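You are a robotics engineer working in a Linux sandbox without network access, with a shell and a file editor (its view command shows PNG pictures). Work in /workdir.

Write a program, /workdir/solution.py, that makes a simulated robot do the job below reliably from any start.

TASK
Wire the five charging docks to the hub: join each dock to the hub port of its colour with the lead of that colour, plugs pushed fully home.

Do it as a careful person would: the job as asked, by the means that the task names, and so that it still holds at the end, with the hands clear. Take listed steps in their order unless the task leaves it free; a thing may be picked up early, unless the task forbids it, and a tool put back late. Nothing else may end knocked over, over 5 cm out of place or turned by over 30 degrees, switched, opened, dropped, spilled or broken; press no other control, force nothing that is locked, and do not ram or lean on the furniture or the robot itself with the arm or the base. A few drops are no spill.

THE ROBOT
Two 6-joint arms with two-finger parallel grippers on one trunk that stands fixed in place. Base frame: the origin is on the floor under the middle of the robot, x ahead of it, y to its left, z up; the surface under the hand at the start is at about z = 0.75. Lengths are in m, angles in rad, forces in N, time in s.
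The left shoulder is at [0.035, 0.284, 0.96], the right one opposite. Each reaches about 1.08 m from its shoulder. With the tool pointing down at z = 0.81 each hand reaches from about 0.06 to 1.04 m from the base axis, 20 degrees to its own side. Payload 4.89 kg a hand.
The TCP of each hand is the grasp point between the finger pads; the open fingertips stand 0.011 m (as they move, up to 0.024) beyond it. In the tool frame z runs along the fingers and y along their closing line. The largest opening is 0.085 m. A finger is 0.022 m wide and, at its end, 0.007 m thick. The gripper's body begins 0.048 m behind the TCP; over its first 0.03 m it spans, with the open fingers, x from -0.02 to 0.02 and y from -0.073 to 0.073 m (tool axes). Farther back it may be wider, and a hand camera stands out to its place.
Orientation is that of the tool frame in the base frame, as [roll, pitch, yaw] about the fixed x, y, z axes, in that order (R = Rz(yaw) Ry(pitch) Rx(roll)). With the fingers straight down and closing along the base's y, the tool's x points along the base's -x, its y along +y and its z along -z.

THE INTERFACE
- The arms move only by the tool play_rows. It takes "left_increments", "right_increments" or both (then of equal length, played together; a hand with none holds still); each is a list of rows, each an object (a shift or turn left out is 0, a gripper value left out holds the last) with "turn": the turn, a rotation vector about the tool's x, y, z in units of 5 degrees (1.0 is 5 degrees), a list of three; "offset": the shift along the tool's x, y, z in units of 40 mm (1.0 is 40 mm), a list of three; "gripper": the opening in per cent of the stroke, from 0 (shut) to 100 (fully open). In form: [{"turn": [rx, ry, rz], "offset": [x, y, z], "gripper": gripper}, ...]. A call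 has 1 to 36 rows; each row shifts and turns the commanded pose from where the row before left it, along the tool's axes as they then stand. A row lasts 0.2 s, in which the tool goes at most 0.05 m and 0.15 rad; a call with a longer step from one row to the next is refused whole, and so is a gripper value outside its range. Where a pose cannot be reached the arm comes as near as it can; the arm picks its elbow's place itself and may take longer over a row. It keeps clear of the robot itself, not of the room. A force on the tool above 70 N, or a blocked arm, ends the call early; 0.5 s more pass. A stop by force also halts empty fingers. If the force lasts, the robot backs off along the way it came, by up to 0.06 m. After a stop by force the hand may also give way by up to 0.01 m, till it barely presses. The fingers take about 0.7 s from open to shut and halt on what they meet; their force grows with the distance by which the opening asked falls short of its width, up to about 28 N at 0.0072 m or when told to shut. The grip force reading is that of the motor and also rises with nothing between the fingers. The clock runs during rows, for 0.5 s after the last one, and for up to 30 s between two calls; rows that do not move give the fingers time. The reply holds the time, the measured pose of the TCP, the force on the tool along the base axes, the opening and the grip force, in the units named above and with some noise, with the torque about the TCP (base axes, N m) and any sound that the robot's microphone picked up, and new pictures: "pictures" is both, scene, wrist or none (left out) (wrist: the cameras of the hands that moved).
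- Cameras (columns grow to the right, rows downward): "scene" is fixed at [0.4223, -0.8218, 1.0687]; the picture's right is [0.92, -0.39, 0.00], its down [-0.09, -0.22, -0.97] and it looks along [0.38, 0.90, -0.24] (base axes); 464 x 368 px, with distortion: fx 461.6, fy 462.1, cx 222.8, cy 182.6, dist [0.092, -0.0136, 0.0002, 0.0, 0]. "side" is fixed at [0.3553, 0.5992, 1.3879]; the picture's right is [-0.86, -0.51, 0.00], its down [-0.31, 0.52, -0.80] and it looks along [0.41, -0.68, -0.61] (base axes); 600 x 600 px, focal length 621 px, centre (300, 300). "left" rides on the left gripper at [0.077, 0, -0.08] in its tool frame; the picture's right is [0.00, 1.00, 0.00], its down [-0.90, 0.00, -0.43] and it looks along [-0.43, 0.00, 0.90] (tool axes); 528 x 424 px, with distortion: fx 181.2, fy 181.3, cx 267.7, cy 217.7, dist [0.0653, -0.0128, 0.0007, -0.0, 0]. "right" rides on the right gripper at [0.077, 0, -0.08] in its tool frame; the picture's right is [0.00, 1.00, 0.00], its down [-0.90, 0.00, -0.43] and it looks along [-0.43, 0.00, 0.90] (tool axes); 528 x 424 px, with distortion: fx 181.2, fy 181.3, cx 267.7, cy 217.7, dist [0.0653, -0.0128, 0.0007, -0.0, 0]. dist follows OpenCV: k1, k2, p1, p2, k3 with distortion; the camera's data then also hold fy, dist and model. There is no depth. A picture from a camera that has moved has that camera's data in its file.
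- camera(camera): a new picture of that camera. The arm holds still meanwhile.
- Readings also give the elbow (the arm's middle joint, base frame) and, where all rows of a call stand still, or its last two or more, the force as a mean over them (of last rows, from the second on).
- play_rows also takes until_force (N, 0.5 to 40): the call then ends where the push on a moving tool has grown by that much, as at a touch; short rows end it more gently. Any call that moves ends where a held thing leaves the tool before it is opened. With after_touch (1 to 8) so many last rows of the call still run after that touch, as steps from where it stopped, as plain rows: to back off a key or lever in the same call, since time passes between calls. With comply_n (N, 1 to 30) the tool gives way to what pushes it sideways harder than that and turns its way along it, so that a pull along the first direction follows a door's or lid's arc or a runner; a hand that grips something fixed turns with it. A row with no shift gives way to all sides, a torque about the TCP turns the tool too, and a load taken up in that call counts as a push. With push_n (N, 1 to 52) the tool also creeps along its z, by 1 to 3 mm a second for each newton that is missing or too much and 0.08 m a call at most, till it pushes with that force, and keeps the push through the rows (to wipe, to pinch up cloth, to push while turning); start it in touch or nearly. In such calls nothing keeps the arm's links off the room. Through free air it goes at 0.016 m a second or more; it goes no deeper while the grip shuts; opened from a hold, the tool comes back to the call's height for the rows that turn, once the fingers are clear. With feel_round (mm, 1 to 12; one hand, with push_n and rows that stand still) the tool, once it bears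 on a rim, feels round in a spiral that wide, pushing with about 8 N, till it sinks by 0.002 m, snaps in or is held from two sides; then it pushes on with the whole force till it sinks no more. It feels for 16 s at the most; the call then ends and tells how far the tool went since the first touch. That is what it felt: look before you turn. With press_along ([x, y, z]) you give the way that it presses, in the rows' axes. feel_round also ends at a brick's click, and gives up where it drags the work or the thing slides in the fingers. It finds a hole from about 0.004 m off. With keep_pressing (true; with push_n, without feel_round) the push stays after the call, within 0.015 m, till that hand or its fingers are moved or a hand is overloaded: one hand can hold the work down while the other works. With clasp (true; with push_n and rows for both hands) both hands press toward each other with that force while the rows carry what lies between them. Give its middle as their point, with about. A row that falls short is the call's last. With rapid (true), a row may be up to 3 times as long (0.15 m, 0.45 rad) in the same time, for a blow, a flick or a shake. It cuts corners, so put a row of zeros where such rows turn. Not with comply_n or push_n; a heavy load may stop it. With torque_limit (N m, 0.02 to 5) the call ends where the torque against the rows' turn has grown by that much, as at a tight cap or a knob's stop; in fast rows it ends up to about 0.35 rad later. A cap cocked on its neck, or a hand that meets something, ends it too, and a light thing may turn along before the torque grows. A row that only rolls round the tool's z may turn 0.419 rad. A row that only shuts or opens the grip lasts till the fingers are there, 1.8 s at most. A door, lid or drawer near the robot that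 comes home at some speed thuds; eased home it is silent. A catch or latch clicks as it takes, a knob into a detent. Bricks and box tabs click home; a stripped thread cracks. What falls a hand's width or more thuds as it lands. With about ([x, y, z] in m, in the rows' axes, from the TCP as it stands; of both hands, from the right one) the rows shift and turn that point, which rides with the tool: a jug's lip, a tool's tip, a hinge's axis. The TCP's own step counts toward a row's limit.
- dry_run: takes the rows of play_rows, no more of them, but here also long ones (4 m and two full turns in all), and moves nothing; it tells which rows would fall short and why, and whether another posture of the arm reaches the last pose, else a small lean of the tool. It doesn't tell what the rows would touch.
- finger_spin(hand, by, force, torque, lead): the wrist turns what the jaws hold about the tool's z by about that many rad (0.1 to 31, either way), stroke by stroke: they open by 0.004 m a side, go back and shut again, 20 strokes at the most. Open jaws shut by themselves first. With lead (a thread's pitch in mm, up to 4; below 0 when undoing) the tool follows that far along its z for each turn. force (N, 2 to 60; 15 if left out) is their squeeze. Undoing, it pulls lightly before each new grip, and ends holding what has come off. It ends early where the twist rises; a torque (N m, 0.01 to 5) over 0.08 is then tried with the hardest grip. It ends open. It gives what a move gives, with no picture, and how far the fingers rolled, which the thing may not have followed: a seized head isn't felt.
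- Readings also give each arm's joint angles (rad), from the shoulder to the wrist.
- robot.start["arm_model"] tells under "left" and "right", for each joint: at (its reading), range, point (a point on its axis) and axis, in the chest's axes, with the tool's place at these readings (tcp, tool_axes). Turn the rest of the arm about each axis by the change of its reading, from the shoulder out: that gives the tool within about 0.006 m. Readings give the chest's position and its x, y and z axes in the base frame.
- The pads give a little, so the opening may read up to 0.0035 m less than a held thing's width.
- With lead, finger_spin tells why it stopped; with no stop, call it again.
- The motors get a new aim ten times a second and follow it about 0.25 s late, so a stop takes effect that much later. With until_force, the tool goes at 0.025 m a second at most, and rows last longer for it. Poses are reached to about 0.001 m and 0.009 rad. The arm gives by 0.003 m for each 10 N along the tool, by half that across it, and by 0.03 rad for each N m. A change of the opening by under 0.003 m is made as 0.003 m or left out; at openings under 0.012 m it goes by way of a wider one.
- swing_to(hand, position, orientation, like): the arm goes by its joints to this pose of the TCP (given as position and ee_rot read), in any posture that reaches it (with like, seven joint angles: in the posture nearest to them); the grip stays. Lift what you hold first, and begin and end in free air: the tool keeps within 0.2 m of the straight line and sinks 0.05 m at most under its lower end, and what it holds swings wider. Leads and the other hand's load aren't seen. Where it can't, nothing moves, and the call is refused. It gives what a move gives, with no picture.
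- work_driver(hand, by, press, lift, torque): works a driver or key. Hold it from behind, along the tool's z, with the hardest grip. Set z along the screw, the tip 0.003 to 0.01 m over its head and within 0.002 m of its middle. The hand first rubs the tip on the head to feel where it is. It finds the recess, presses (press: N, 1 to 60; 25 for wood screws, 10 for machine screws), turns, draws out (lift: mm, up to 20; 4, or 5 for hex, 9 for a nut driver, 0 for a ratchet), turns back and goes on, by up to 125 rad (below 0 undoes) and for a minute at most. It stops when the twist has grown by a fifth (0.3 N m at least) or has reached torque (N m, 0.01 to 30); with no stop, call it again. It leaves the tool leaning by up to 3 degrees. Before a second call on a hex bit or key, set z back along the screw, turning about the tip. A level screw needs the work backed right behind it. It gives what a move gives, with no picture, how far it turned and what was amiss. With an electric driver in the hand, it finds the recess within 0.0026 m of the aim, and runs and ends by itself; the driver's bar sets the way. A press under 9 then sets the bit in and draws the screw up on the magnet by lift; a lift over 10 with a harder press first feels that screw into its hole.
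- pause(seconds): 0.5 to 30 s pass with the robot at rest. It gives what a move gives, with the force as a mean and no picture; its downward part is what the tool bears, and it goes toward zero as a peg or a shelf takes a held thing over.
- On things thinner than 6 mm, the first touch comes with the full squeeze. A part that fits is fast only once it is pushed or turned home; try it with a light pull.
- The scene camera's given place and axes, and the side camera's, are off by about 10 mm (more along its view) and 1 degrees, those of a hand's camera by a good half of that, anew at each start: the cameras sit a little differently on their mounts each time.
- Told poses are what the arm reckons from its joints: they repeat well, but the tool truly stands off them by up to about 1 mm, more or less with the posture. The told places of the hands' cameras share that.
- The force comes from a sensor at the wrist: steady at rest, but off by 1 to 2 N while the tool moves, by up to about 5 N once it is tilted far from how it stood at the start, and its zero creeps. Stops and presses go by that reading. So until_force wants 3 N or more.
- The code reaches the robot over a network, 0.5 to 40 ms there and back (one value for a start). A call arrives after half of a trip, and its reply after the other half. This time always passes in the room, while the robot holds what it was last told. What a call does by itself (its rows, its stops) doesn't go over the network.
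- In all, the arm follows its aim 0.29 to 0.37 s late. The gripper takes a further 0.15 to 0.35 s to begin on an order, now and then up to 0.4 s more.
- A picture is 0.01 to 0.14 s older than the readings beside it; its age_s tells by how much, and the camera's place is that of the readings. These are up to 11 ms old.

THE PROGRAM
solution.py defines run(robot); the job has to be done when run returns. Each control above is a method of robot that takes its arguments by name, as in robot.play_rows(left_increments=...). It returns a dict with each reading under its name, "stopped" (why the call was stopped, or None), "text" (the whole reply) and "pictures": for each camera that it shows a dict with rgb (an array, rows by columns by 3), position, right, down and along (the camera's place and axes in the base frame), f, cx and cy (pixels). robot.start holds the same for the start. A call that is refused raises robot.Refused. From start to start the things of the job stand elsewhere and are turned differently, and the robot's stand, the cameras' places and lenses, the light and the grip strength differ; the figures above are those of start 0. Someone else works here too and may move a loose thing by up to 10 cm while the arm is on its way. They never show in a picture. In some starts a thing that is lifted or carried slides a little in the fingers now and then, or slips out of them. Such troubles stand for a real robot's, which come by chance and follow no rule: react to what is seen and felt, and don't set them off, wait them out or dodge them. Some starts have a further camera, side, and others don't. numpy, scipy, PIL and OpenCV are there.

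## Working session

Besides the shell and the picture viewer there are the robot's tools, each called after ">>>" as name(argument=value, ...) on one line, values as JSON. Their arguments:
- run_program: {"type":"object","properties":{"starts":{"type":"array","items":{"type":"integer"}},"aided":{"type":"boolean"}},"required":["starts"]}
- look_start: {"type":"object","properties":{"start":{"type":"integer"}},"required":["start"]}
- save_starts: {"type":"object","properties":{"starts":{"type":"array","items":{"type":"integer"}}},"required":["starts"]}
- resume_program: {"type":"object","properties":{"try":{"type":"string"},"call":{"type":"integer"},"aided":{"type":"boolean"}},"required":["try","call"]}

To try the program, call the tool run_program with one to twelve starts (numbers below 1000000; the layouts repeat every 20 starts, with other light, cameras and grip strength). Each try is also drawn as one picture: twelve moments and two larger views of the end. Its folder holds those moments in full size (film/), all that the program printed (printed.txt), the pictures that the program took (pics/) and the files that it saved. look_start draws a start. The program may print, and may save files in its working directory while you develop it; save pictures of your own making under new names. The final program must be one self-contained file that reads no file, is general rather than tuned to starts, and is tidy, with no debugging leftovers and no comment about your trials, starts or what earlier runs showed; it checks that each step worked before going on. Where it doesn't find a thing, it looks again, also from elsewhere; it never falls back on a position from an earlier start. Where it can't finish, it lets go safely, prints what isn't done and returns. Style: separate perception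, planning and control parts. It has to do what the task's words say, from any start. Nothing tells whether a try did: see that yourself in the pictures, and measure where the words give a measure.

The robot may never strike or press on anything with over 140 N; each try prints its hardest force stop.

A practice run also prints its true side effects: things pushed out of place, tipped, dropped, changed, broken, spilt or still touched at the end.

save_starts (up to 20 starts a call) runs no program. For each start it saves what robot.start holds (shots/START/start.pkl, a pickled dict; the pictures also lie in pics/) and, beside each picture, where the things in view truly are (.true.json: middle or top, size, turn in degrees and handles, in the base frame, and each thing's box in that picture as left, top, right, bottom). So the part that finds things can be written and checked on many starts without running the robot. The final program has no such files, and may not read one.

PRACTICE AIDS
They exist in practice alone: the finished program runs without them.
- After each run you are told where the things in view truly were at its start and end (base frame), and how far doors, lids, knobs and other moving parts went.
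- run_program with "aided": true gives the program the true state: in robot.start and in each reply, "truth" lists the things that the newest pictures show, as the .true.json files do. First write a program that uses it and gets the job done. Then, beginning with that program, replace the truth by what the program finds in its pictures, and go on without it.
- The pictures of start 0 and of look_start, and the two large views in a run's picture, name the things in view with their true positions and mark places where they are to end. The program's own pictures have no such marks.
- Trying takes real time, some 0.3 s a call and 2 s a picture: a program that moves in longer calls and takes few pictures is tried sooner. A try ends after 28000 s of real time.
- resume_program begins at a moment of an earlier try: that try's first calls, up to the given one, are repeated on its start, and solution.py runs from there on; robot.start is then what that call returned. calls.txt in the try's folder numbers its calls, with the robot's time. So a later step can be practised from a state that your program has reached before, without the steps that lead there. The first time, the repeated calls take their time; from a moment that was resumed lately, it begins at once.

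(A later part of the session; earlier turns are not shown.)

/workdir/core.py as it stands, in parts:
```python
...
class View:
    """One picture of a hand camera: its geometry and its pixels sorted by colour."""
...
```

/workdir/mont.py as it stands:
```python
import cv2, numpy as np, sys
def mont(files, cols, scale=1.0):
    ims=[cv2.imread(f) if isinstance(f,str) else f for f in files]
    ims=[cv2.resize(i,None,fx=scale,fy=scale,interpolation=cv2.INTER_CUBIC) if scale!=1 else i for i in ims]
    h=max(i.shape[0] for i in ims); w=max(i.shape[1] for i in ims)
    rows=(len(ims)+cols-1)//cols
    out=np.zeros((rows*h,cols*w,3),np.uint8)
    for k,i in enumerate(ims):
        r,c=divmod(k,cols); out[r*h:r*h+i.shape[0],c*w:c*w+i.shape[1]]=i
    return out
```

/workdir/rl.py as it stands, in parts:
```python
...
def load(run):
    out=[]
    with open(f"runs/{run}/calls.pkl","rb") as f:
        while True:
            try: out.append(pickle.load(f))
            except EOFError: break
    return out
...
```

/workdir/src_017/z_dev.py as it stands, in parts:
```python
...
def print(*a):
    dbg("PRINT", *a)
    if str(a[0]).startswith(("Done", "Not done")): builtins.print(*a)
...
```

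>>> run_program(starts=[32,33,34,35,36,37,38,39])

```text
start 32: the program ran to its end; ended at 824 s after 424 calls; force stops 0; side effects: none; picture: runs/019_start32/film.png
truly, at the start (base frame, m): blue charging lead middle [0.66, 0.245, 0.752]; wide blue plug middle [0.737, 0.144, 0.754], turned -127.0 degrees; small blue plug middle [0.778, 0.201, 0.754], turned -127.0 degrees; red charging lead middle [0.726, 0.011, 0.752]; wide red plug middle [0.85, 0.036, 0.754], turned -63.0 degrees; small red plug middle [0.817, 0.098, 0.754], turned -63.0 degrees; orange charging lead middle [0.675, -0.099, 0.752]; wide orange plug middle [0.802, -0.11, 0.754], turned -111.0 degrees; small orange plug middle [0.775, -0.175, 0.754], turned -111.0 degrees; yellow charging lead middle [0.736, -0.333, 0.752]; wide yellow plug middle [0.859, -0.365, 0.754], turned -89.0 degrees; small yellow plug middle [0.856, -0.295, 0.754], turned -89.0 degrees; green charging lead middle [0.593, -0.385, 0.751]; wide green plug middle [0.72, -0.396, 0.754], turned -111.0 degrees; small green plug middle [0.694, -0.461, 0.754], turned -111.0 degrees; docked smartwatch middle [0.948, 0.085, 0.814], turned -90.0 degrees
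truly, at the end (base frame, m): blue charging lead middle [0.772, -0.095, 0.769]; wide blue plug middle [0.887, -0.185, 0.788], turned -90.0 degrees; small blue plug middle [0.886, -0.005, 0.788], turned -90.0 degrees; red charging lead middle [0.8, 0.015, 0.768]; wide red plug middle [0.887, -0.145, 0.788], turned -90.0 degrees; small red plug middle [0.886, 0.175, 0.788], turned -89.0 degrees; orange charging lead middle [0.778, -0.34, 0.771]; wide orange plug middle [0.887, -0.225, 0.788], turned -90.0 degrees; small orange plug middle [0.886, -0.455, 0.788], turned -91.0 degrees; yellow charging lead middle [0.773, -0.014, 0.768]; wide yellow plug middle [0.887, -0.105, 0.788], turned -90.0 degrees; small yellow plug middle [0.886, 0.085, 0.788], turned -89.0 degrees; green charging lead middle [0.768, -0.319, 0.767]; wide green plug middle [0.887, -0.265, 0.788], turned -90.0 degrees; small green plug middle [0.886, -0.365, 0.788], turned -90.0 degrees; docked smartwatch middle [0.948, -0.455, 0.814], turned -90.0 degrees
Done: all ten plugs are home.

start 33: the program ran to its end; ended at 799 s after 414 calls; force stops 0; side effects: none; picture: runs/019_start33/film.png
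truly, at the start (base frame, m): blue charging lead middle [0.656, 0.261, 0.752]; wide blue plug middle [0.751, 0.177, 0.754], turned -115.0 degrees; small blue plug middle [0.78, 0.241, 0.754], turned -115.0 degrees; red charging lead middle [0.744, 0.125, 0.752]; wide red plug middle [0.866, 0.144, 0.754], turned -70.0 degrees; small red plug middle [0.841, 0.209, 0.754], turned -70.0 degrees; orange charging lead middle [0.72, 0.034, 0.752]; wide orange plug middle [0.836, 0.079, 0.754], turned -75.0 degrees; small orange plug middle [0.845, 0.016, 0.754], turned -84.0 degrees; yellow charging lead middle [0.678, -0.058, 0.752]; wide yellow plug middle [0.786, -0.121, 0.754], turned -108.0 degrees; small yellow plug middle [0.804, -0.057, 0.754], turned -102.0 degrees; green charging lead middle [0.634, -0.352, 0.752]; wide green plug middle [0.746, -0.292, 0.754], turned -78.0 degrees; small green plug middle [0.76, -0.36, 0.754], turned -78.0 degrees
truly, at the end (base frame, m): blue charging lead middle [0.772, 0.003, 0.768]; wide blue plug middle [0.887, -0.085, 0.788], turned -91.0 degrees; small blue plug middle [0.886, 0.095, 0.787], turned -90.0 degrees; red charging lead middle [0.801, 0.112, 0.769]; wide red plug middle [0.887, -0.045, 0.788], turned -90.0 degrees; small red plug middle [0.886, 0.275, 0.788], turned -89.0 degrees; orange charging lead middle [0.779, -0.239, 0.771]; wide orange plug middle [0.887, -0.125, 0.789], turned -90.0 degrees; small orange plug middle [0.886, -0.355, 0.788], turned -90.0 degrees; yellow charging lead middle [0.774, 0.087, 0.768]; wide yellow plug middle [0.887, -0.005, 0.788], turned -91.0 degrees; small yellow plug middle [0.886, 0.185, 0.788], turned -90.0 degrees; green charging lead middle [0.768, -0.209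, 0.767]; wide green plug middle [0.887, -0.165, 0.788], turned -90.0 degrees; small green plug middle [0.886, -0.265, 0.788], turned -90.0 degrees; docked smartwatch middle [0.948, -0.355, 0.814], turned -90.0 degrees
Done: all ten plugs are home.

start 34: the program ran to its end; ended at 837 s after 424 calls; force stops 0; side effects: none; picture: runs/019_start34/film.png
truly, at the start (base frame, m): blue charging lead middle [0.606, 0.212, 0.752]; wide blue plug middle [0.727, 0.173, 0.754], turned -92.0 degrees; small blue plug middle [0.728, 0.243, 0.754], turned -92.0 degrees; red charging lead middle [0.704, -0.041, 0.752]; wide red plug middle [0.821, -0.091, 0.754], turned -97.0 degrees; small red plug middle [0.829, -0.021, 0.754], turned -97.0 degrees; orange charging lead middle [0.7, -0.09, 0.753]; wide orange plug middle [0.822, -0.055, 0.754], turned -90.0 degrees; small orange plug middle [0.821, -0.125, 0.754], turned -90.0 degrees; yellow charging lead middle [0.668, -0.248, 0.752]; wide yellow plug middle [0.794, -0.236, 0.754], turned -69.0 degrees; small yellow plug middle [0.768, -0.171, 0.754], turned -69.0 degrees; green charging lead middle [0.642, -0.428, 0.752]; wide green plug middle [0.749, -0.359, 0.754], turned -73.0 degrees; small green plug middle [0.768, -0.427, 0.754], turned -73.0 degrees
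truly, at the end (base frame, m): blue charging lead middle [0.772, -0.046, 0.769]; wide blue plug middle [0.887, -0.135, 0.788], turned -90.0 degrees; small blue plug middle [0.886, 0.045, 0.788], turned -90.0 degrees; red charging lead middle [0.8, 0.064, 0.769]; wide red plug middle [0.887, -0.095, 0.788], turned -91.0 degrees; small red plug middle [0.886, 0.225, 0.788], turned -90.0 degrees; orange charging lead middle [0.778, -0.289, 0.772]; wide orange plug middle [0.887, -0.175, 0.789], turned -90.0 degrees; small orange plug middle [0.886, -0.405, 0.788], turned -91.0 degrees; yellow charging lead middle [0.774, 0.035, 0.768]; wide yellow plug middle [0.887, -0.055, 0.788], turned -90.0 degrees; small yellow plug middle [0.886, 0.135, 0.788], turned -89.0 degrees; green charging lead middle [0.768, -0.263, 0.767]; wide green plug middle [0.887, -0.215, 0.788], turned -90.0 degrees; small green plug middle [0.886, -0.315, 0.788], turned -90.0 degrees; docked smartwatch middle [0.948, -0.405, 0.814], turned -90.0 degrees
Done: all ten plugs are home.

start 35: the program ran to its end; ended at 860 s after 448 calls; force stops 0; side effects: none; picture: runs/019_start35/film.png
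truly, at the start (base frame, m): blue charging lead middle [0.668, 0.196, 0.752]; wide blue plug middle [0.795, 0.192, 0.754], turned -76.0 degrees; small blue plug middle [0.777, 0.259, 0.754], turned -76.0 degrees; red charging lead middle [0.707, 0.031, 0.752]; wide red plug middle [0.83, 0.064, 0.754], turned -59.0 degrees; small red plug middle [0.793, 0.123, 0.754], turned -59.0 degrees; orange charging lead middle [0.696, -0.094, 0.752]; wide orange plug middle [0.807, -0.032, 0.754], turned -76.0 degrees; small orange plug middle [0.823, -0.101, 0.754], turned -76.0 degrees; yellow charging lead middle [0.636, -0.163, 0.753]; wide yellow plug middle [0.765, -0.167, 0.754], turned -76.0 degrees; small yellow plug middle [0.742, -0.1, 0.754], turned -77.0 degrees; green charging lead middle [0.712, -0.25, 0.752]; wide green plug middle [0.837, -0.232, 0.754], turned -98.0 degrees; small green plug middle [0.827, -0.301, 0.754], turned -98.0 degrees; docked smartwatch middle [0.948, -0.315, 0.814], turned -90.0 degrees
truly, at the end (base frame, m): blue charging lead middle [0.772, -0.045, 0.769]; wide blue plug middle [0.887, -0.135, 0.788], turned -90.0 degrees; small blue plug middle [0.886, 0.045, 0.788], turned -90.0 degrees; red charging lead middle [0.8, 0.065, 0.769]; wide red plug middle [0.887, -0.095, 0.788], turned -90.0 degrees; small red plug middle [0.886, 0.225, 0.788], turned -89.0 degrees; orange charging lead middle [0.778, -0.29, 0.771]; wide orange plug middle [0.887, -0.175, 0.788], turned -90.0 degrees; small orange plug middle [0.886, -0.405, 0.788], turned -91.0 degrees; yellow charging lead middle [0.774, 0.036, 0.768]; wide yellow plug middle [0.887, -0.055, 0.788], turned -90.0 degrees; small yellow plug middle [0.886, 0.135, 0.788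], turned -90.0 degrees; green charging lead middle [0.768, -0.271, 0.767]; wide green plug middle [0.887, -0.215, 0.788], turned -90.0 degrees; small green plug middle [0.886, -0.315, 0.788], turned -90.0 degrees; docked smartwatch middle [0.948, -0.405, 0.814], turned -90.0 degrees
Done: all ten plugs are home.

start 36: the program ran to its end; ended at 806 s after 425 calls; force stops 0; side effects: none; picture: runs/019_start36/film.png
truly, at the start (base frame, m): blue charging lead middle [0.589, 0.201, 0.75]; wide blue plug middle [0.694, 0.119, 0.754], turned -113.0 degrees; small blue plug middle [0.707, 0.19, 0.754], turned -118.0 degrees; red charging lead middle [0.682, 0.196, 0.752]; wide red plug middle [0.783, 0.118, 0.754], turned -111.0 degrees; small red plug middle [0.807, 0.184, 0.754], turned -111.0 degrees; orange charging lead middle [0.701, 0.047, 0.752]; wide orange plug middle [0.828, 0.057, 0.754], turned -101.0 degrees; small orange plug middle [0.813, -0.011, 0.754], turned -101.0 degrees; yellow charging lead middle [0.631, -0.124, 0.752]; wide yellow plug middle [0.741, -0.188, 0.754], turned -104.0 degrees; small yellow plug middle [0.757, -0.12, 0.754], turned -104.0 degrees; green charging lead middle [0.637, -0.309, 0.752]; wide green plug middle [0.758, -0.272, 0.754], turned -89.0 degrees; small green plug middle [0.758, -0.343, 0.754], turned -89.0 degrees; docked smartwatch middle [0.948, 0.275, 0.814], turned -90.0 degrees
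truly, at the end (base frame, m): blue charging lead middle [0.773, 0.003, 0.767]; wide blue plug middle [0.887, -0.085, 0.788], turned -90.0 degrees; small blue plug middle [0.886, 0.095, 0.788], turned -89.0 degrees; red charging lead middle [0.799, 0.115, 0.771]; wide red plug middle [0.887, -0.045, 0.788], turned -90.0 degrees; small red plug middle [0.886, 0.275, 0.788], turned -89.0 degrees; orange charging lead middle [0.778, -0.238, 0.771]; wide orange plug middle [0.887, -0.125, 0.788], turned -90.0 degrees; small orange plug middle [0.886, -0.355, 0.788], turned -91.0 degrees; yellow charging lead middle [0.773, 0.092, 0.769]; wide yellow plug middle [0.887, -0.005, 0.788], turned -90.0 degrees; small yellow plug middle [0.886, 0.185, 0.788], turned -89.0 degrees; green charging lead middle [0.768, -0.213, 0.767]; wide green plug middle [0.887, -0.165, 0.788], turned -90.0 degrees; small green plug middle [0.886, -0.265, 0.788], turned -90.0 degrees; docked smartwatch middle [0.948, -0.355, 0.814], turned -90.0 degrees
Done: all ten plugs are home.

start 37: the program ran to its end; ended at 1813 s after 783 calls; force stops 0; side effects: none; picture: runs/019_start37/film.png
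truly, at the start (base frame, m): blue charging lead middle [0.737, 0.383, 0.752]; wide blue plug middle [0.829, 0.296, 0.754], turned -117.0 degrees; small blue plug middle [0.86, 0.359, 0.754], turned -117.0 degrees; red charging lead middle [0.662, 0.13, 0.752]; wide red plug middle [0.781, 0.085, 0.754], turned -95.0 degrees; small red plug middle [0.785, 0.155, 0.754], turned -95.0 degrees; orange charging lead middle [0.687, -0.066, 0.752]; wide orange plug middle [0.792, -0.035, 0.754], turned -68.0 degrees; small orange plug middle [0.817, -0.101, 0.754], turned -68.0 degrees; yellow charging lead middle [0.626, -0.122, 0.752]; wide yellow plug middle [0.737, -0.185, 0.754], turned -104.0 degrees; small yellow plug middle [0.752, -0.116, 0.754], turned -104.0 degrees; green charging lead middle [0.658, -0.332, 0.752]; wide green plug middle [0.765, -0.263, 0.754], turned -73.0 degrees; small green plug middle [0.784, -0.331, 0.754], turned -73.0 degrees
truly, at the end (base frame, m): blue charging lead middle [0.772, 0.008, 0.768]; wide blue plug middle [0.887, -0.085, 0.787], turned -90.0 degrees; small blue plug middle [0.886, 0.095, 0.788], turned -90.0 degrees; red charging lead middle [0.8, 0.115, 0.769]; wide red plug middle [0.887, -0.045, 0.788], turned -90.0 degrees; small red plug middle [0.886, 0.275, 0.788], turned -89.0 degrees; orange charging lead middle [0.602, 0.141, 0.751]; wide orange plug middle [0.667, 0.096, 0.754], turned 109.0 degrees; small orange plug middle [0.747, 0.238, 0.754], turned 95.0 degrees; yellow charging lead middle [0.643, -0.134, 0.753]; wide yellow plug middle [0.806, -0.156, 0.754], turned 72.0 degrees; small yellow plug middle [0.647, -0.264, 0.754], turned 49.0 degrees; green charging lead middle [0.768, -0.209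, 0.769]; wide green plug middle [0.887, -0.165, 0.788], turned -90.0 degrees; small green plug middle [0.886, -0.265, 0.788], turned -90.0 degrees; docked smartwatch middle [0.948, -0.355, 0.814], turned -90.0 degrees
yellow lead: the plug is not where it was seen
yellow lead: the plug is not where it was seen
yellow lead: the fingers did not close on the plug alone
yellow lead: the fingers did not close on the plug alone
orange lead: something is in the fingers' way
Not done, plugs not home: wide orange, small orange, wide yellow, small yellow

start 38: the program ran to its end; ended at 945 s after 467 calls; force stops 0; side effects: none; picture: runs/019_start38/film.png
truly, at the start (base frame, m): blue charging lead middle [0.678, 0.238, 0.752]; wide blue plug middle [0.794, 0.186, 0.754], turned -98.0 degrees; small blue plug middle [0.802, 0.256, 0.754], turned -98.0 degrees; red charging lead middle [0.674, 0.131, 0.752]; wide red plug middle [0.746, 0.026, 0.754], turned -130.0 degrees; small red plug middle [0.789, 0.081, 0.754], turned -130.0 degrees; orange charging lead middle [0.712, -0.037, 0.752]; wide orange plug middle [0.834, 0.016, 0.754], turned -94.0 degrees; small orange plug middle [0.827, -0.054, 0.754], turned -94.0 degrees; yellow charging lead middle [0.686, -0.191, 0.752]; wide yellow plug middle [0.775, -0.282, 0.754], turned -119.0 degrees; small yellow plug middle [0.809, -0.22, 0.754], turned -119.0 degrees; green charging lead middle [0.663, -0.397, 0.752]; wide green plug middle [0.79, -0.4, 0.754], turned -107.0 degrees; small green plug middle [0.768, -0.466, 0.754], turned -107.0 degrees; docked smartwatch middle [0.948, -0.405, 0.814], turned -90.0 degrees
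truly, at the end (base frame, m): blue charging lead middle [0.772, -0.044, 0.769]; wide blue plug middle [0.887, -0.135, 0.788], turned -90.0 degrees; small blue plug middle [0.886, 0.045, 0.788], turned -90.0 degrees; red charging lead middle [0.8, 0.065, 0.769]; wide red plug middle [0.887, -0.095, 0.788], turned -90.0 degrees; small red plug middle [0.886, 0.225, 0.788], turned -89.0 degrees; orange charging lead middle [0.78, -0.3, 0.771]; wide orange plug middle [0.887, -0.175, 0.788], turned -90.0 degrees; small orange plug middle [0.886, -0.405, 0.788], turned -91.0 degrees; yellow charging lead middle [0.774, 0.034, 0.768]; wide yellow plug middle [0.887, -0.055, 0.788], turned -90.0 degrees; small yellow plug middle [0.886, 0.135, 0.788], turned -90.0 degrees; green charging lead middle [0.768, -0.272, 0.767]; wide green plug middle [0.887, -0.215, 0.788], turned -90.0 degrees; small green plug middle [0.886, -0.315, 0.788], turned -90.0 degrees; docked smartwatch middle [0.948, -0.405, 0.814], turned -90.0 degrees
Done: all ten plugs are home.

start 39: the program ran to its end; ended at 760 s after 408 calls; force stops 0; side effects: none; picture: runs/019_start39/film.png
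truly, at the start (base frame, m): blue charging lead middle [0.625, 0.209, 0.752]; wide blue plug middle [0.751, 0.194, 0.754], turned -81.0 degrees; small blue plug middle [0.739, 0.263, 0.754], turned -81.0 degrees; red charging lead middle [0.726, 0.095, 0.752]; wide red plug middle [0.844, 0.047, 0.754], turned -96.0 degrees; small red plug middle [0.851, 0.117, 0.754], turned -96.0 degrees; orange charging lead middle [0.655, 0.001, 0.752]; wide orange plug middle [0.782, 0.006, 0.754], turned -104.0 degrees; small orange plug middle [0.764, -0.061, 0.754], turned -104.0 degrees; yellow charging lead middle [0.697, -0.126, 0.752]; wide yellow plug middle [0.798, -0.203, 0.754], turned -111.0 degrees; small yellow plug middle [0.822, -0.137, 0.754], turned -111.0 degrees; green charging lead middle [0.681, -0.429, 0.752]; wide green plug middle [0.779, -0.349, 0.754], turned -66.0 degrees; small green plug middle [0.806, -0.414, 0.754], turned -66.0 degrees; docked smartwatch middle [0.948, -0.355, 0.814], turned -90.0 degrees
truly, at the end (base frame, m): blue charging lead middle [0.772, 0.003, 0.769]; wide blue plug middle [0.887, -0.085, 0.788], turned -90.0 degrees; small blue plug middle [0.886, 0.095, 0.788], turned -90.0 degrees; red charging lead middle [0.8, 0.115, 0.769]; wide red plug middle [0.887, -0.045, 0.788], turned -90.0 degrees; small red plug middle [0.886, 0.275, 0.788], turned -89.0 degrees; orange charging lead middle [0.778, -0.241, 0.771]; wide orange plug middle [0.887, -0.125, 0.788], turned -90.0 degrees; small orange plug middle [0.886, -0.355, 0.788], turned -91.0 degrees; yellow charging lead middle [0.774, 0.089, 0.768]; wide yellow plug middle [0.887, -0.005, 0.788], turned -90.0 degrees; small yellow plug middle [0.886, 0.185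, 0.788], turned -90.0 degrees; green charging lead middle [0.768, -0.213, 0.767]; wide green plug middle [0.887, -0.165, 0.788], turned -90.0 degrees; small green plug middle [0.886, -0.265, 0.788], turned -90.0 degrees; docked smartwatch middle [0.948, -0.355, 0.814], turned -90.0 degrees
Done: all ten plugs are home.
```

View /workdir/runs/019_start37/film.png

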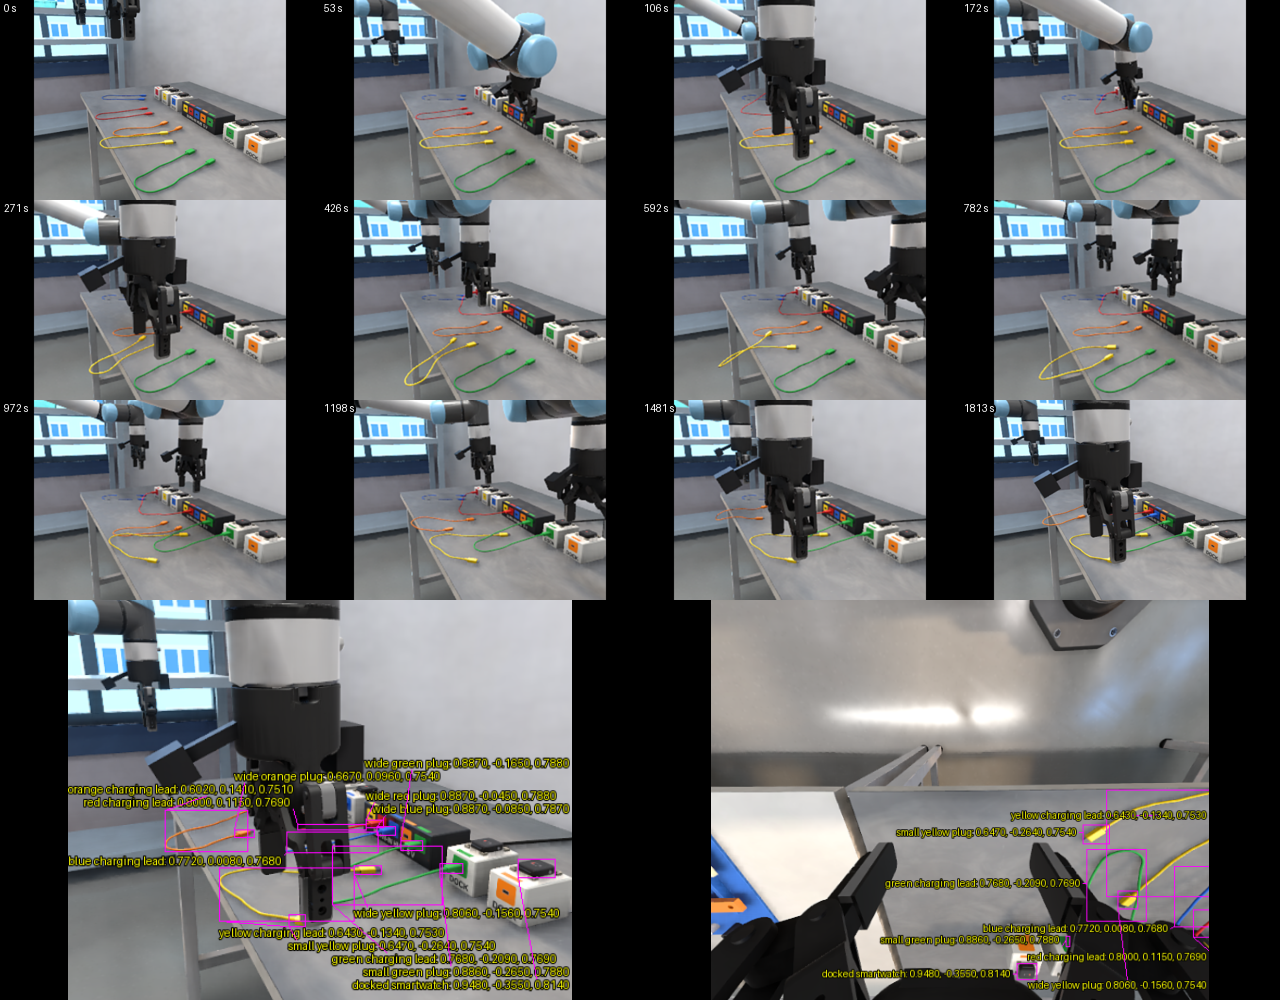

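```bash
cd /workdir && d=runs/019_start37 && ls $d $d/film && ls $d/pics | wc -l && ls $d/pics | sed -n 1,16p | tr '\n' ' ' && echo && sed -n '1,3p;36,42p' $d/calls.txt | cut -c1-260 && cat $d/pics/$(ls $d/pics | grep left.json | sed -n 5p) && cat vb.py && cat mkresume.py && cat lg.sh
```

```text
runs/019_start37:
calls.txt
film
film.png
pics
printed.txt
solution.py

runs/019_start37/film:
00_0s.png
01_53s.png
02_106s.png
03_172s.png
04_271s.png
05_426s.png
06_592s.png
07_782s.png
08_972s.png
09_1198s.png
10_1481s.png
11_1813s.png
1172
000_left.json 000_left.png 000_right.json 000_right.png 000_scene.json 000_scene.png 000_side.json 000_side.png 001_left.json 001_left.png 001_right.json 001_right.png 002_left.json 002_left.png 002_right.json 002_right.png 
1 2.3 s play_rows
2 4.6 s play_rows
3 8.2 s play_rows
36 79.7 s play_rows
37 87.4 s play_rows
38 89.2 s play_rows
39 90.1 s play_rows
40 92.4 s play_rows
41 95.0 s play_rows
42 96.9 s play_rows
{"position": [0.7708, -0.0216, 0.9103], "right": [-0.5716, 0.8206, 0.0061], "down": [0.7035, 0.4862, 0.5182], "along": [0.4222, 0.3005, -0.8552], "f": 181.2, "cx": 267.7, "cy": 217.7, "fy": 181.3, "dist": [0.0653, -0.0128, 0.0007, -0.0, 0], "model": "radial", "age_s": 0.115}"""python3 vb.py RUN [first last] : draws the surveys of a run with the jobs that followed"""
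from vis import *
import types
def records(run):
    out=[]
    with open(f"runs/{run}/bench.pkl","rb") as f:
        while True:
            try: r=pickle.load(f)
            except EOFError: break
            if "job" in r: out[-1]["jobs"].append(r["job"])
            else: r["jobs"]=[]; out.append(r)
    return out
def rebuild(r):
    b=types.SimpleNamespace(row=Pose(*r["row"])); b.ports={k:Pose(p,b.row.R) for k,p in r["ports"]["right"].items()}
    b.leads={c:Lead(c,pts,{k:None if p is None else Plug(**{**p,"pose":Pose(*p["pose"])}) for k,p in pl.items()}) for c,(pts,pl) in r["leads"].items()}
    b.crossings=[Crossing(*x) for x in r["crossings"]]; return b
def render(r,S=480):
    b=rebuild(r); im=np.full((int(0.53*S),int(1.07*S),3),40,np.uint8); Q=lambda p:(int((0.49-p[1])*S),int((0.915-p[0])*S))
    cv2.line(im,Q([0.572,0.6]),Q([0.572,-0.6]),(90,90,90),1)
    for k,p in b.ports.items(): cv2.circle(im,Q(p.p),3,BGR[k[0]],-1 if k in r["seated"] else 1)
    for c,L in b.leads.items():
        for p in L.points: cv2.circle(im,Q(p),1 if p[2]<0.765 else 2,BGR[c],-1)
        for k,p in L.plugs.items():
            if p is not None and not p.in_port:
                q=p.pose.apply(np.array([[0,1,0],[0,-1,0],[-1,-1,0],[-1,1,0]])*[BODY_LENGTH,BODY_WIDTH[k]/2,0])
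                cv2.polylines(im,[np.array([Q(x) for x in q])],True,(255,255,255) if p.misfit<1 else (255,0,255),1)
            t=r["truth"].get(f"{k} {c} plug")
            if t and (p is None or np.linalg.norm(p.pose.apply([-0.0135,0,0])-t["centre"])>0.006): cv2.drawMarker(im,Q(t["centre"]),BGR[c],1,9)
    for x in b.crossings: cv2.circle(im,Q(x.point),5,BGR[x.upper],1)
    for j in r["jobs"]:
        if "pinch" in j: cv2.arrowedLine(im,Q(j["pinch"][0]),Q(j["pinch"][0]+j["shift"]),(255,255,0),1,tipLength=0.1)
        else: cv2.arrowedLine(im,Q(j["at"]),Q(b.ports[j["key"]].p if j["to_port"] else j["spot"]),(255,255,255),1,tipLength=0.05)
    cv2.putText(im,str(r["n"]),(2,im.shape[0]-5),0,0.45,(255,255,255)); return im
if __name__=="__main__":
    R=records(sys.argv[1]); a,z=(int(sys.argv[2]),int(sys.argv[3])) if len(sys.argv)>3 else (0,9999)
    cv2.imwrite("v/a.png",mont([render(r) for r in R if a<=r["n"]<=z],3))
"""appends the state noted at the survey ending at call N of RUN; resume at the call printed"""
import sys,pickle,base64
from vb import records
run,n=sys.argv[1],int(sys.argv[2]); r=[r for r in records(run) if r["n"]==n][0]
st={k:r.get(k) for k in ("mount","row","table","ports","seated","last","snapped","outcomes")}
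extra=sys.argv[3] if len(sys.argv)>3 else ""
open("solution.py","a").write(f'''
import base64
_st = pickle.loads(base64.b64decode({base64.b64encode(pickle.dumps(st))!r}))
def _restore(s):
    s.arms.mount = _st["mount"]; s.row = Pose(*_st["row"]); s.table = _st["table"]
    s.ports = {{h: {{k: Pose(p, s.row.R) for k, p in v.items()}} for h, v in _st["ports"].items()}}
    s.seated = set(_st["seated"]); s.snapped = set(_st["snapped"] or _st["seated"]); s.last_lifted = _st["last"]
    {extra}
Wiring.find_ports = _restore
_model = pickle.loads(base64.b64decode({base64.b64encode(pickle.dumps({k:v for k,v in pickle.load(open(f"runs/{run}/calls.pkl","rb"))[2].items() if k in ("arm_model","chest position")}))!r}))
_Reach = Reach
Reach = lambda start, hand: _Reach(_model, hand)
''')
print("resume at call",n-r["nviews"]//2)
#!/bin/bash
# short log: only what is unusual
grep -v "  locate\|  cord [0-9-]\|  grip\|STOP\|  short\|HEARD snap\|calib" runs/$1/log.txt | sed 's/ | y/ y/g' | awk '
$3=="SURVEY" { if ($4!=12) print $1,"SURVEY",$4; next }
$3=="push" { if ($4!="True") print substr($0,1,170); next }
$3=="slid" { gsub(/[\[\]]/," "); if ($4=="True" || $5>1.5 || $5<-1.5 || $6>1 || $6<-1) print $0; next }
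$3=="seat" { if ($6=="None" || $6>0.3) print; next }
$3=="CARRY" { print $1,$3,$4,$5,$6,$7,$8,$9,$10,$11,$12,$13,$16; next }
{ print substr($0,1,150) }'
```

```bash
cd /workdir && cat > pv.py <<'EOF'
"""loads the pictures that a run saved"""
import json, glob, os, cv2, numpy as np
from mont import mont
def picture(run, n, hand):
    b = f"runs/{run}/pics/{n:03d}_{hand}"
    if not os.path.exists(b + ".png"): return None
    return {**json.load(open(b + ".json")), "rgb": cv2.imread(b + ".png")[..., ::-1].copy()}
def numbers(run):
    out = {}
    for f in glob.glob(f"runs/{run}/pics/*.png"):
        n, h = os.path.basename(f)[:-4].split("_"); out.setdefault(int(n), []).append(h)
    return dict(sorted(out.items()))
PAL = np.array([[0, 0, 0], [0, 0, 255], [0, 128, 255], [0, 255, 255], [0, 200, 0], [255, 60, 0]], np.uint8)
EOF
python3 - <<'EOF'
from pv import *
import core as m
run="019_start37"; N=numbers(run)
print([ (n, "".join(h[0] for h in sorted(hs))) for n,hs in N.items()][28:60])
both=[n for n,hs in N.items() if len(hs)==2]
ims=[]
for n,h in ((both[2],"left"),(both[2],"right"),(both[6],"right")):
    p=picture(run,n,h); v=m.View(p,np.zeros(6),True)
    ims+=[p["rgb"][:330,:,::-1].copy(), PAL[v.labels][:330]]
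    viv=(v.labels>0)&(v.hue<80)
    print(n,h,np.histogram(v.hue[viv],np.arange(-10,70,4))[0])
print(np.arange(-10,70,4))
cv2.imwrite("v/a.png",mont(ims,2,1.0))
EOF
```

```text
[(39, 'r'), (41, 'lr'), (42, 'lr'), (44, 'lr'), (45, 'lr'), (46, 'lr'), (48, 'lr'), (51, 'l'), (54, 'l'), (56, 'l'), (59, 'l'), (82, 'l'), (83, 'l'), (84, 'lr'), (86, 'lr'), (87, 'lr'), (88, 'lr'), (89, 'lr'), (91, 'lr'), (94, 'r'), (97, 'r'), (99, 'r'), (101, 'r'), (123, 'r'), (124, 'r'), (125, 'lr'), (126, 'lr'), (127, 'lr'), (129, 'lr'), (130, 'lr'), (131, 'lr'), (134, 'r')]
41 left [   0    2 1175 1060    8    0    2    9   83  174  236   78   40   40
  120   85  132   79   23]
41 right [  0   0   0   0   0   0  12 112 661 720   1   0   0   9 341 184  73 260
  13]
46 right [  0  42 483  17   3   9  20 127 828 701  75  34  33  46 442 549 179  51
   2]
[-10  -6  -2   2   6  10  14  18  22  26  30  34  38  42  46  50  54  58
  62  66]
```

View /workdir/v/a.png

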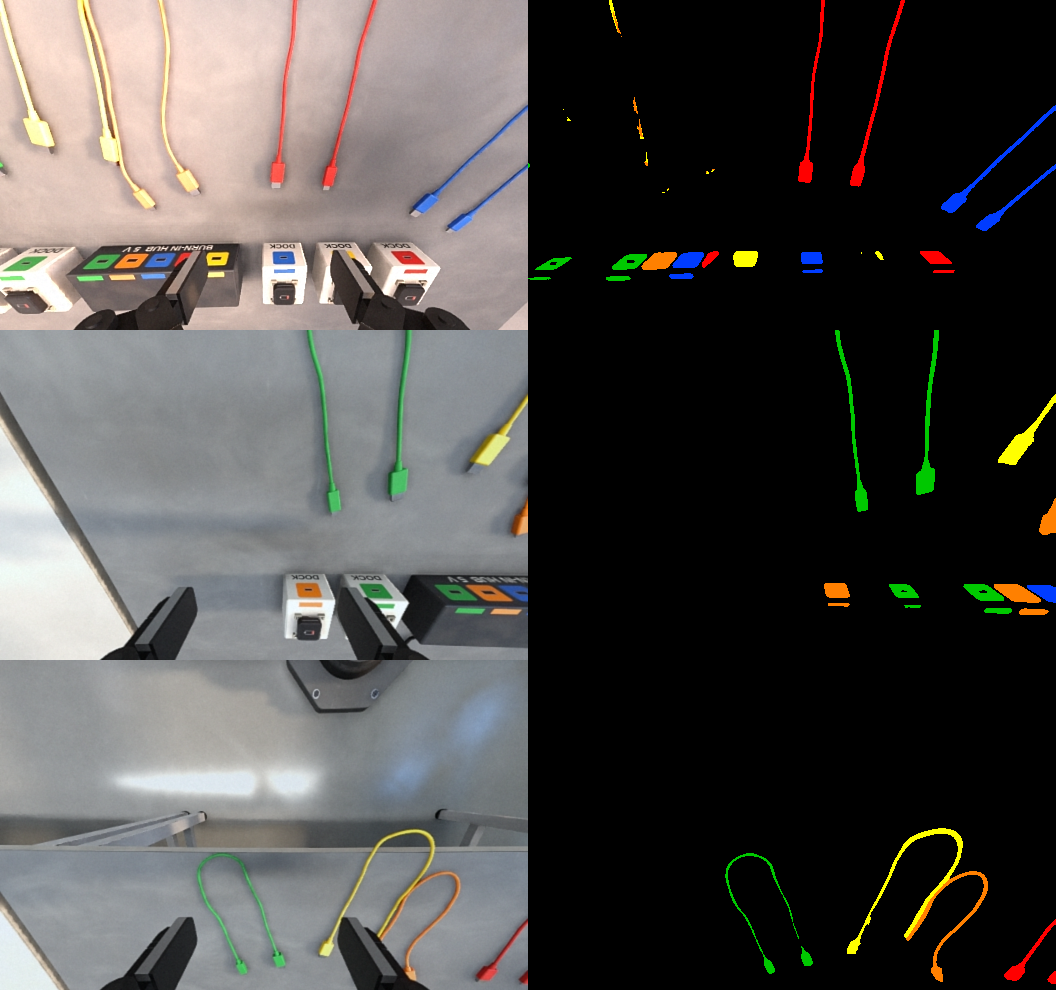

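```bash
cd /workdir && python3 - <<'EOF'
from pv import *
import core as m
run="019_start37"; N=numbers(run)
ims=[]
for n in (0,1,4,10,42,44,45,46,48):
    p=picture(run,n,"left")
    if p is None: print("none",n); continue
    im=p["rgb"][...,::-1].copy(); cv2.putText(im,str(n),(4,16),0,0.6,(0,0,0),2); ims.append(im)
    s=p["rgb"][::4,::4].reshape(-1,3); print(n,"mean",s.mean(0).round(),"median",np.median(s,0),"clipped",(s>=250).mean(0).round(2))
cv2.imwrite("v/a.png",mont(ims,3,0.75))
p=picture(run,41,"left")["rgb"]
for name,(x,y) in dict(yw=(37,130),ys=(108,148),os=(146,199),ow=(189,180),red=(278,172),blue=(424,205),oplate=(125,262),yplate=(212,260),table=(230,120),ocord=(167,100)).items(): print(name,p[y-1:y+2,x-1:x+2].reshape(-1,3).mean(0).round())
EOF
ls shots | tr '\n' ' '
```

```text
0 mean [147. 132. 125.] median [157. 142. 136.] clipped [0.05 0.02 0.01]
1 mean [160. 143. 137.] median [172. 156. 154.] clipped [0.09 0.01 0.  ]
none 4
10 mean [155. 135. 126.] median [156. 138. 130.] clipped [0.06 0.03 0.01]
42 mean [152. 136. 131.] median [164. 150. 148.] clipped [0.04 0.01 0.  ]
44 mean [141. 127. 125.] median [151. 140. 139.] clipped [0.02 0.01 0.01]
45 mean [159. 143. 137.] median [174. 157. 153.] clipped [0.1  0.02 0.01]
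46 mean [163. 148. 139.] median [177. 161. 156.] clipped [0.12 0.04 0.02]
48 mean [169. 154. 145.] median [189. 171. 164.] clipped [0.14 0.05 0.02]
yw [254. 254. 187.]
ys [254. 255. 196.]
os [254. 251. 180.]
ow [253. 239. 160.]
red [254.  87.  75.]
blue [ 68. 125. 235.]
oplate [248. 141.  47.]
yplate [216. 185.  43.]
table [231. 206. 196.]
ocord [217. 175. 151.]
0 1 10 11 12 13 14 15 16 17 18 19 2 3 4 5 6 7 8 9 
```

View /workdir/v/a.png

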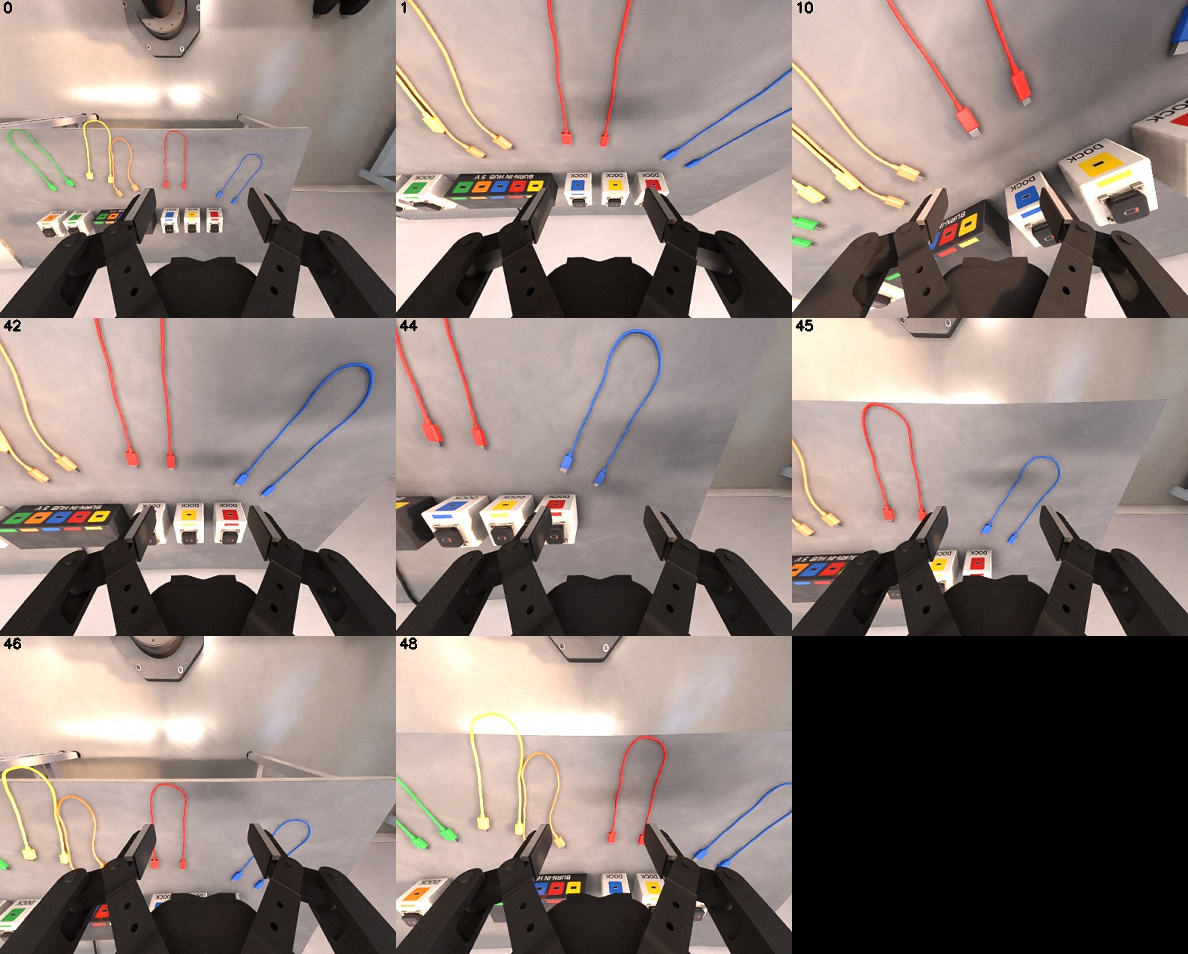

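>>> save_starts(starts=[37,41,42,43,44,45,46,47,48,49,50,51,52,53,54,55,56,57,58,59])

```text
shots/37: start.pkl, pics/000_scene.true.json, pics/000_right.true.json, pics/000_left.true.json, pics/000_side.true.json
shots/41: start.pkl, pics/000_scene.true.json, pics/000_right.true.json, pics/000_left.true.json, pics/000_side.true.json
shots/42: start.pkl, pics/000_scene.true.json, pics/000_right.true.json, pics/000_left.true.json, pics/000_side.true.json
shots/43: start.pkl, pics/000_scene.true.json, pics/000_right.true.json, pics/000_left.true.json, pics/000_side.true.json
shots/44: start.pkl, pics/000_scene.true.json, pics/000_right.true.json, pics/000_left.true.json, pics/000_side.true.json
shots/45: start.pkl, pics/000_scene.true.json, pics/000_right.true.json, pics/000_left.true.json, pics/000_side.true.json
shots/46: start.pkl, pics/000_scene.true.json, pics/000_right.true.json, pics/000_left.true.json, pics/000_side.true.json
shots/47: start.pkl, pics/000_scene.true.json, pics/000_right.true.json, pics/000_left.true.json, pics/000_side.true.json
shots/48: start.pkl, pics/000_scene.true.json, pics/000_right.true.json, pics/000_left.true.json, pics/000_side.true.json
shots/49: start.pkl, pics/000_scene.true.json, pics/000_right.true.json, pics/000_left.true.json, pics/000_side.true.json
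shots/50: start.pkl, pics/000_scene.true.json, pics/000_right.true.json, pics/000_left.true.json, pics/000_side.true.json
shots/51: start.pkl, pics/000_scene.true.json, pics/000_right.true.json, pics/000_left.true.json, pics/000_side.true.json
shots/52: start.pkl, pics/000_scene.true.json, pics/000_right.true.json, pics/000_left.true.json, pics/000_side.true.json
shots/53: start.pkl, pics/000_scene.true.json, pics/000_right.true.json, pics/000_left.true.json, pics/000_side.true.json
shots/54: start.pkl, pics/000_scene.true.json, pics/000_right.true.json, pics/000_left.true.json, pics/000_side.true.json
shots/55: start.pkl, pics/000_scene.true.json, pics/000_right.true.json, pics/000_left.true.json, pics/000_side.true.json
shots/56: start.pkl, pics/000_scene.true.json, pics/000_right.true.json, pics/000_left.true.json, pics/000_side.true.json
shots/57: start.pkl, pics/000_scene.true.json, pics/000_right.true.json, pics/000_left.true.json, pics/000_side.true.json
shots/58: start.pkl, pics/000_scene.true.json, pics/000_right.true.json, pics/000_left.true.json, pics/000_side.true.json
shots/59: start.pkl, pics/000_scene.true.json, pics/000_right.true.json, pics/000_left.true.json, pics/000_side.true.json
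```

>>> save_starts(starts=[100,101,102,103,104,105,106,107,108,109,110,111,112,113,114,115,116,117,118,119])

```text
shots/100: start.pkl, pics/000_scene.true.json, pics/000_right.true.json, pics/000_left.true.json, pics/000_side.true.json
shots/101: start.pkl, pics/000_scene.true.json, pics/000_right.true.json, pics/000_left.true.json, pics/000_side.true.json
shots/102: start.pkl, pics/000_scene.true.json, pics/000_right.true.json, pics/000_left.true.json, pics/000_side.true.json
shots/103: start.pkl, pics/000_scene.true.json, pics/000_right.true.json, pics/000_left.true.json, pics/000_side.true.json
shots/104: start.pkl, pics/000_scene.true.json, pics/000_right.true.json, pics/000_left.true.json, pics/000_side.true.json
shots/105: start.pkl, pics/000_scene.true.json, pics/000_right.true.json, pics/000_left.true.json, pics/000_side.true.json
shots/106: start.pkl, pics/000_scene.true.json, pics/000_right.true.json, pics/000_left.true.json, pics/000_side.true.json
shots/107: start.pkl, pics/000_scene.true.json, pics/000_right.true.json, pics/000_left.true.json, pics/000_side.true.json
shots/108: start.pkl, pics/000_scene.true.json, pics/000_right.true.json, pics/000_left.true.json, pics/000_side.true.json
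shots/109: start.pkl, pics/000_scene.true.json, pics/000_right.true.json, pics/000_left.true.json, pics/000_side.true.json
shots/110: start.pkl, pics/000_scene.true.json, pics/000_right.true.json, pics/000_left.true.json, pics/000_side.true.json
shots/111: start.pkl, pics/000_scene.true.json, pics/000_right.true.json, pics/000_left.true.json, pics/000_side.true.json
shots/112: start.pkl, pics/000_scene.true.json, pics/000_right.true.json, pics/000_left.true.json, pics/000_side.true.json
shots/113: start.pkl, pics/000_scene.true.json, pics/000_right.true.json, pics/000_left.true.json, pics/000_side.true.json
shots/114: start.pkl, pics/000_scene.true.json, pics/000_right.true.json, pics/000_left.true.json, pics/000_side.true.json
shots/115: start.pkl, pics/000_scene.true.json, pics/000_right.true.json, pics/000_left.true.json, pics/000_side.true.json
shots/116: start.pkl, pics/000_scene.true.json, pics/000_right.true.json, pics/000_left.true.json, pics/000_side.true.json
shots/117: start.pkl, pics/000_scene.true.json, pics/000_right.true.json, pics/000_left.true.json, pics/000_side.true.json
shots/118: start.pkl, pics/000_scene.true.json, pics/000_right.true.json, pics/000_left.true.json, pics/000_side.true.json
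shots/119: start.pkl, pics/000_scene.true.json, pics/000_right.true.json, pics/000_left.true.json, pics/000_side.true.json
```

>>> save_starts(starts=[120,121,122,123,124,125,126,127,128,129,130,131,132,133,134,135,136,137,138,139])

```text
shots/120: start.pkl, pics/000_scene.true.json, pics/000_right.true.json, pics/000_left.true.json, pics/000_side.true.json
shots/121: start.pkl, pics/000_scene.true.json, pics/000_right.true.json, pics/000_left.true.json, pics/000_side.true.json
shots/122: start.pkl, pics/000_scene.true.json, pics/000_right.true.json, pics/000_left.true.json, pics/000_side.true.json
shots/123: start.pkl, pics/000_scene.true.json, pics/000_right.true.json, pics/000_left.true.json, pics/000_side.true.json
shots/124: start.pkl, pics/000_scene.true.json, pics/000_right.true.json, pics/000_left.true.json, pics/000_side.true.json
shots/125: start.pkl, pics/000_scene.true.json, pics/000_right.true.json, pics/000_left.true.json, pics/000_side.true.json
shots/126: start.pkl, pics/000_scene.true.json, pics/000_right.true.json, pics/000_left.true.json, pics/000_side.true.json
shots/127: start.pkl, pics/000_scene.true.json, pics/000_right.true.json, pics/000_left.true.json, pics/000_side.true.json
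shots/128: start.pkl, pics/000_scene.true.json, pics/000_right.true.json, pics/000_left.true.json, pics/000_side.true.json
shots/129: start.pkl, pics/000_scene.true.json, pics/000_right.true.json, pics/000_left.true.json, pics/000_side.true.json
shots/130: start.pkl, pics/000_scene.true.json, pics/000_right.true.json, pics/000_left.true.json, pics/000_side.true.json
shots/131: start.pkl, pics/000_scene.true.json, pics/000_right.true.json, pics/000_left.true.json, pics/000_side.true.json
shots/132: start.pkl, pics/000_scene.true.json, pics/000_right.true.json, pics/000_left.true.json, pics/000_side.true.json
shots/133: start.pkl, pics/000_scene.true.json, pics/000_right.true.json, pics/000_left.true.json, pics/000_side.true.json
shots/134: start.pkl, pics/000_scene.true.json, pics/000_right.true.json, pics/000_left.true.json, pics/000_side.true.json
shots/135: start.pkl, pics/000_scene.true.json, pics/000_right.true.json, pics/000_left.true.json, pics/000_side.true.json
shots/136: start.pkl, pics/000_scene.true.json, pics/000_right.true.json, pics/000_left.true.json, pics/000_side.true.json
shots/137: start.pkl, pics/000_scene.true.json, pics/000_right.true.json, pics/000_left.true.json, pics/000_side.true.json
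shots/138: start.pkl, pics/000_scene.true.json, pics/000_right.true.json, pics/000_left.true.json, pics/000_side.true.json
shots/139: start.pkl, pics/000_scene.true.json, pics/000_right.true.json, pics/000_left.true.json, pics/000_side.true.json
```

>>> save_starts(starts=[140,141,142,143,144,145,146,147,148,149,150,151,152,153,154,155,156,157,158,159])

```text
shots/140: start.pkl, pics/000_scene.true.json, pics/000_right.true.json, pics/000_left.true.json, pics/000_side.true.json
shots/141: start.pkl, pics/000_scene.true.json, pics/000_right.true.json, pics/000_left.true.json, pics/000_side.true.json
shots/142: start.pkl, pics/000_scene.true.json, pics/000_right.true.json, pics/000_left.true.json, pics/000_side.true.json
shots/143: start.pkl, pics/000_scene.true.json, pics/000_right.true.json, pics/000_left.true.json, pics/000_side.true.json
shots/144: start.pkl, pics/000_scene.true.json, pics/000_right.true.json, pics/000_left.true.json, pics/000_side.true.json
shots/145: start.pkl, pics/000_scene.true.json, pics/000_right.true.json, pics/000_left.true.json, pics/000_side.true.json
shots/146: start.pkl, pics/000_scene.true.json, pics/000_right.true.json, pics/000_left.true.json, pics/000_side.true.json
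shots/147: start.pkl, pics/000_scene.true.json, pics/000_right.true.json, pics/000_left.true.json, pics/000_side.true.json
shots/148: start.pkl, pics/000_scene.true.json, pics/000_right.true.json, pics/000_left.true.json, pics/000_side.true.json
shots/149: start.pkl, pics/000_scene.true.json, pics/000_right.true.json, pics/000_left.true.json, pics/000_side.true.json
shots/150: start.pkl, pics/000_scene.true.json, pics/000_right.true.json, pics/000_left.true.json, pics/000_side.true.json
shots/151: start.pkl, pics/000_scene.true.json, pics/000_right.true.json, pics/000_left.true.json, pics/000_side.true.json
shots/152: start.pkl, pics/000_scene.true.json, pics/000_right.true.json, pics/000_left.true.json, pics/000_side.true.json
shots/153: start.pkl, pics/000_scene.true.json, pics/000_right.true.json, pics/000_left.true.json, pics/000_side.true.json
shots/154: start.pkl, pics/000_scene.true.json, pics/000_right.true.json, pics/000_left.true.json, pics/000_side.true.json
shots/155: start.pkl, pics/000_scene.true.json, pics/000_right.true.json, pics/000_left.true.json, pics/000_side.true.json
shots/156: start.pkl, pics/000_scene.true.json, pics/000_right.true.json, pics/000_left.true.json, pics/000_side.true.json
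shots/157: start.pkl, pics/000_scene.true.json, pics/000_right.true.json, pics/000_left.true.json, pics/000_side.true.json
shots/158: start.pkl, pics/000_scene.true.json, pics/000_right.true.json, pics/000_left.true.json, pics/000_side.true.json
shots/159: start.pkl, pics/000_scene.true.json, pics/000_right.true.json, pics/000_left.true.json, pics/000_side.true.json
```

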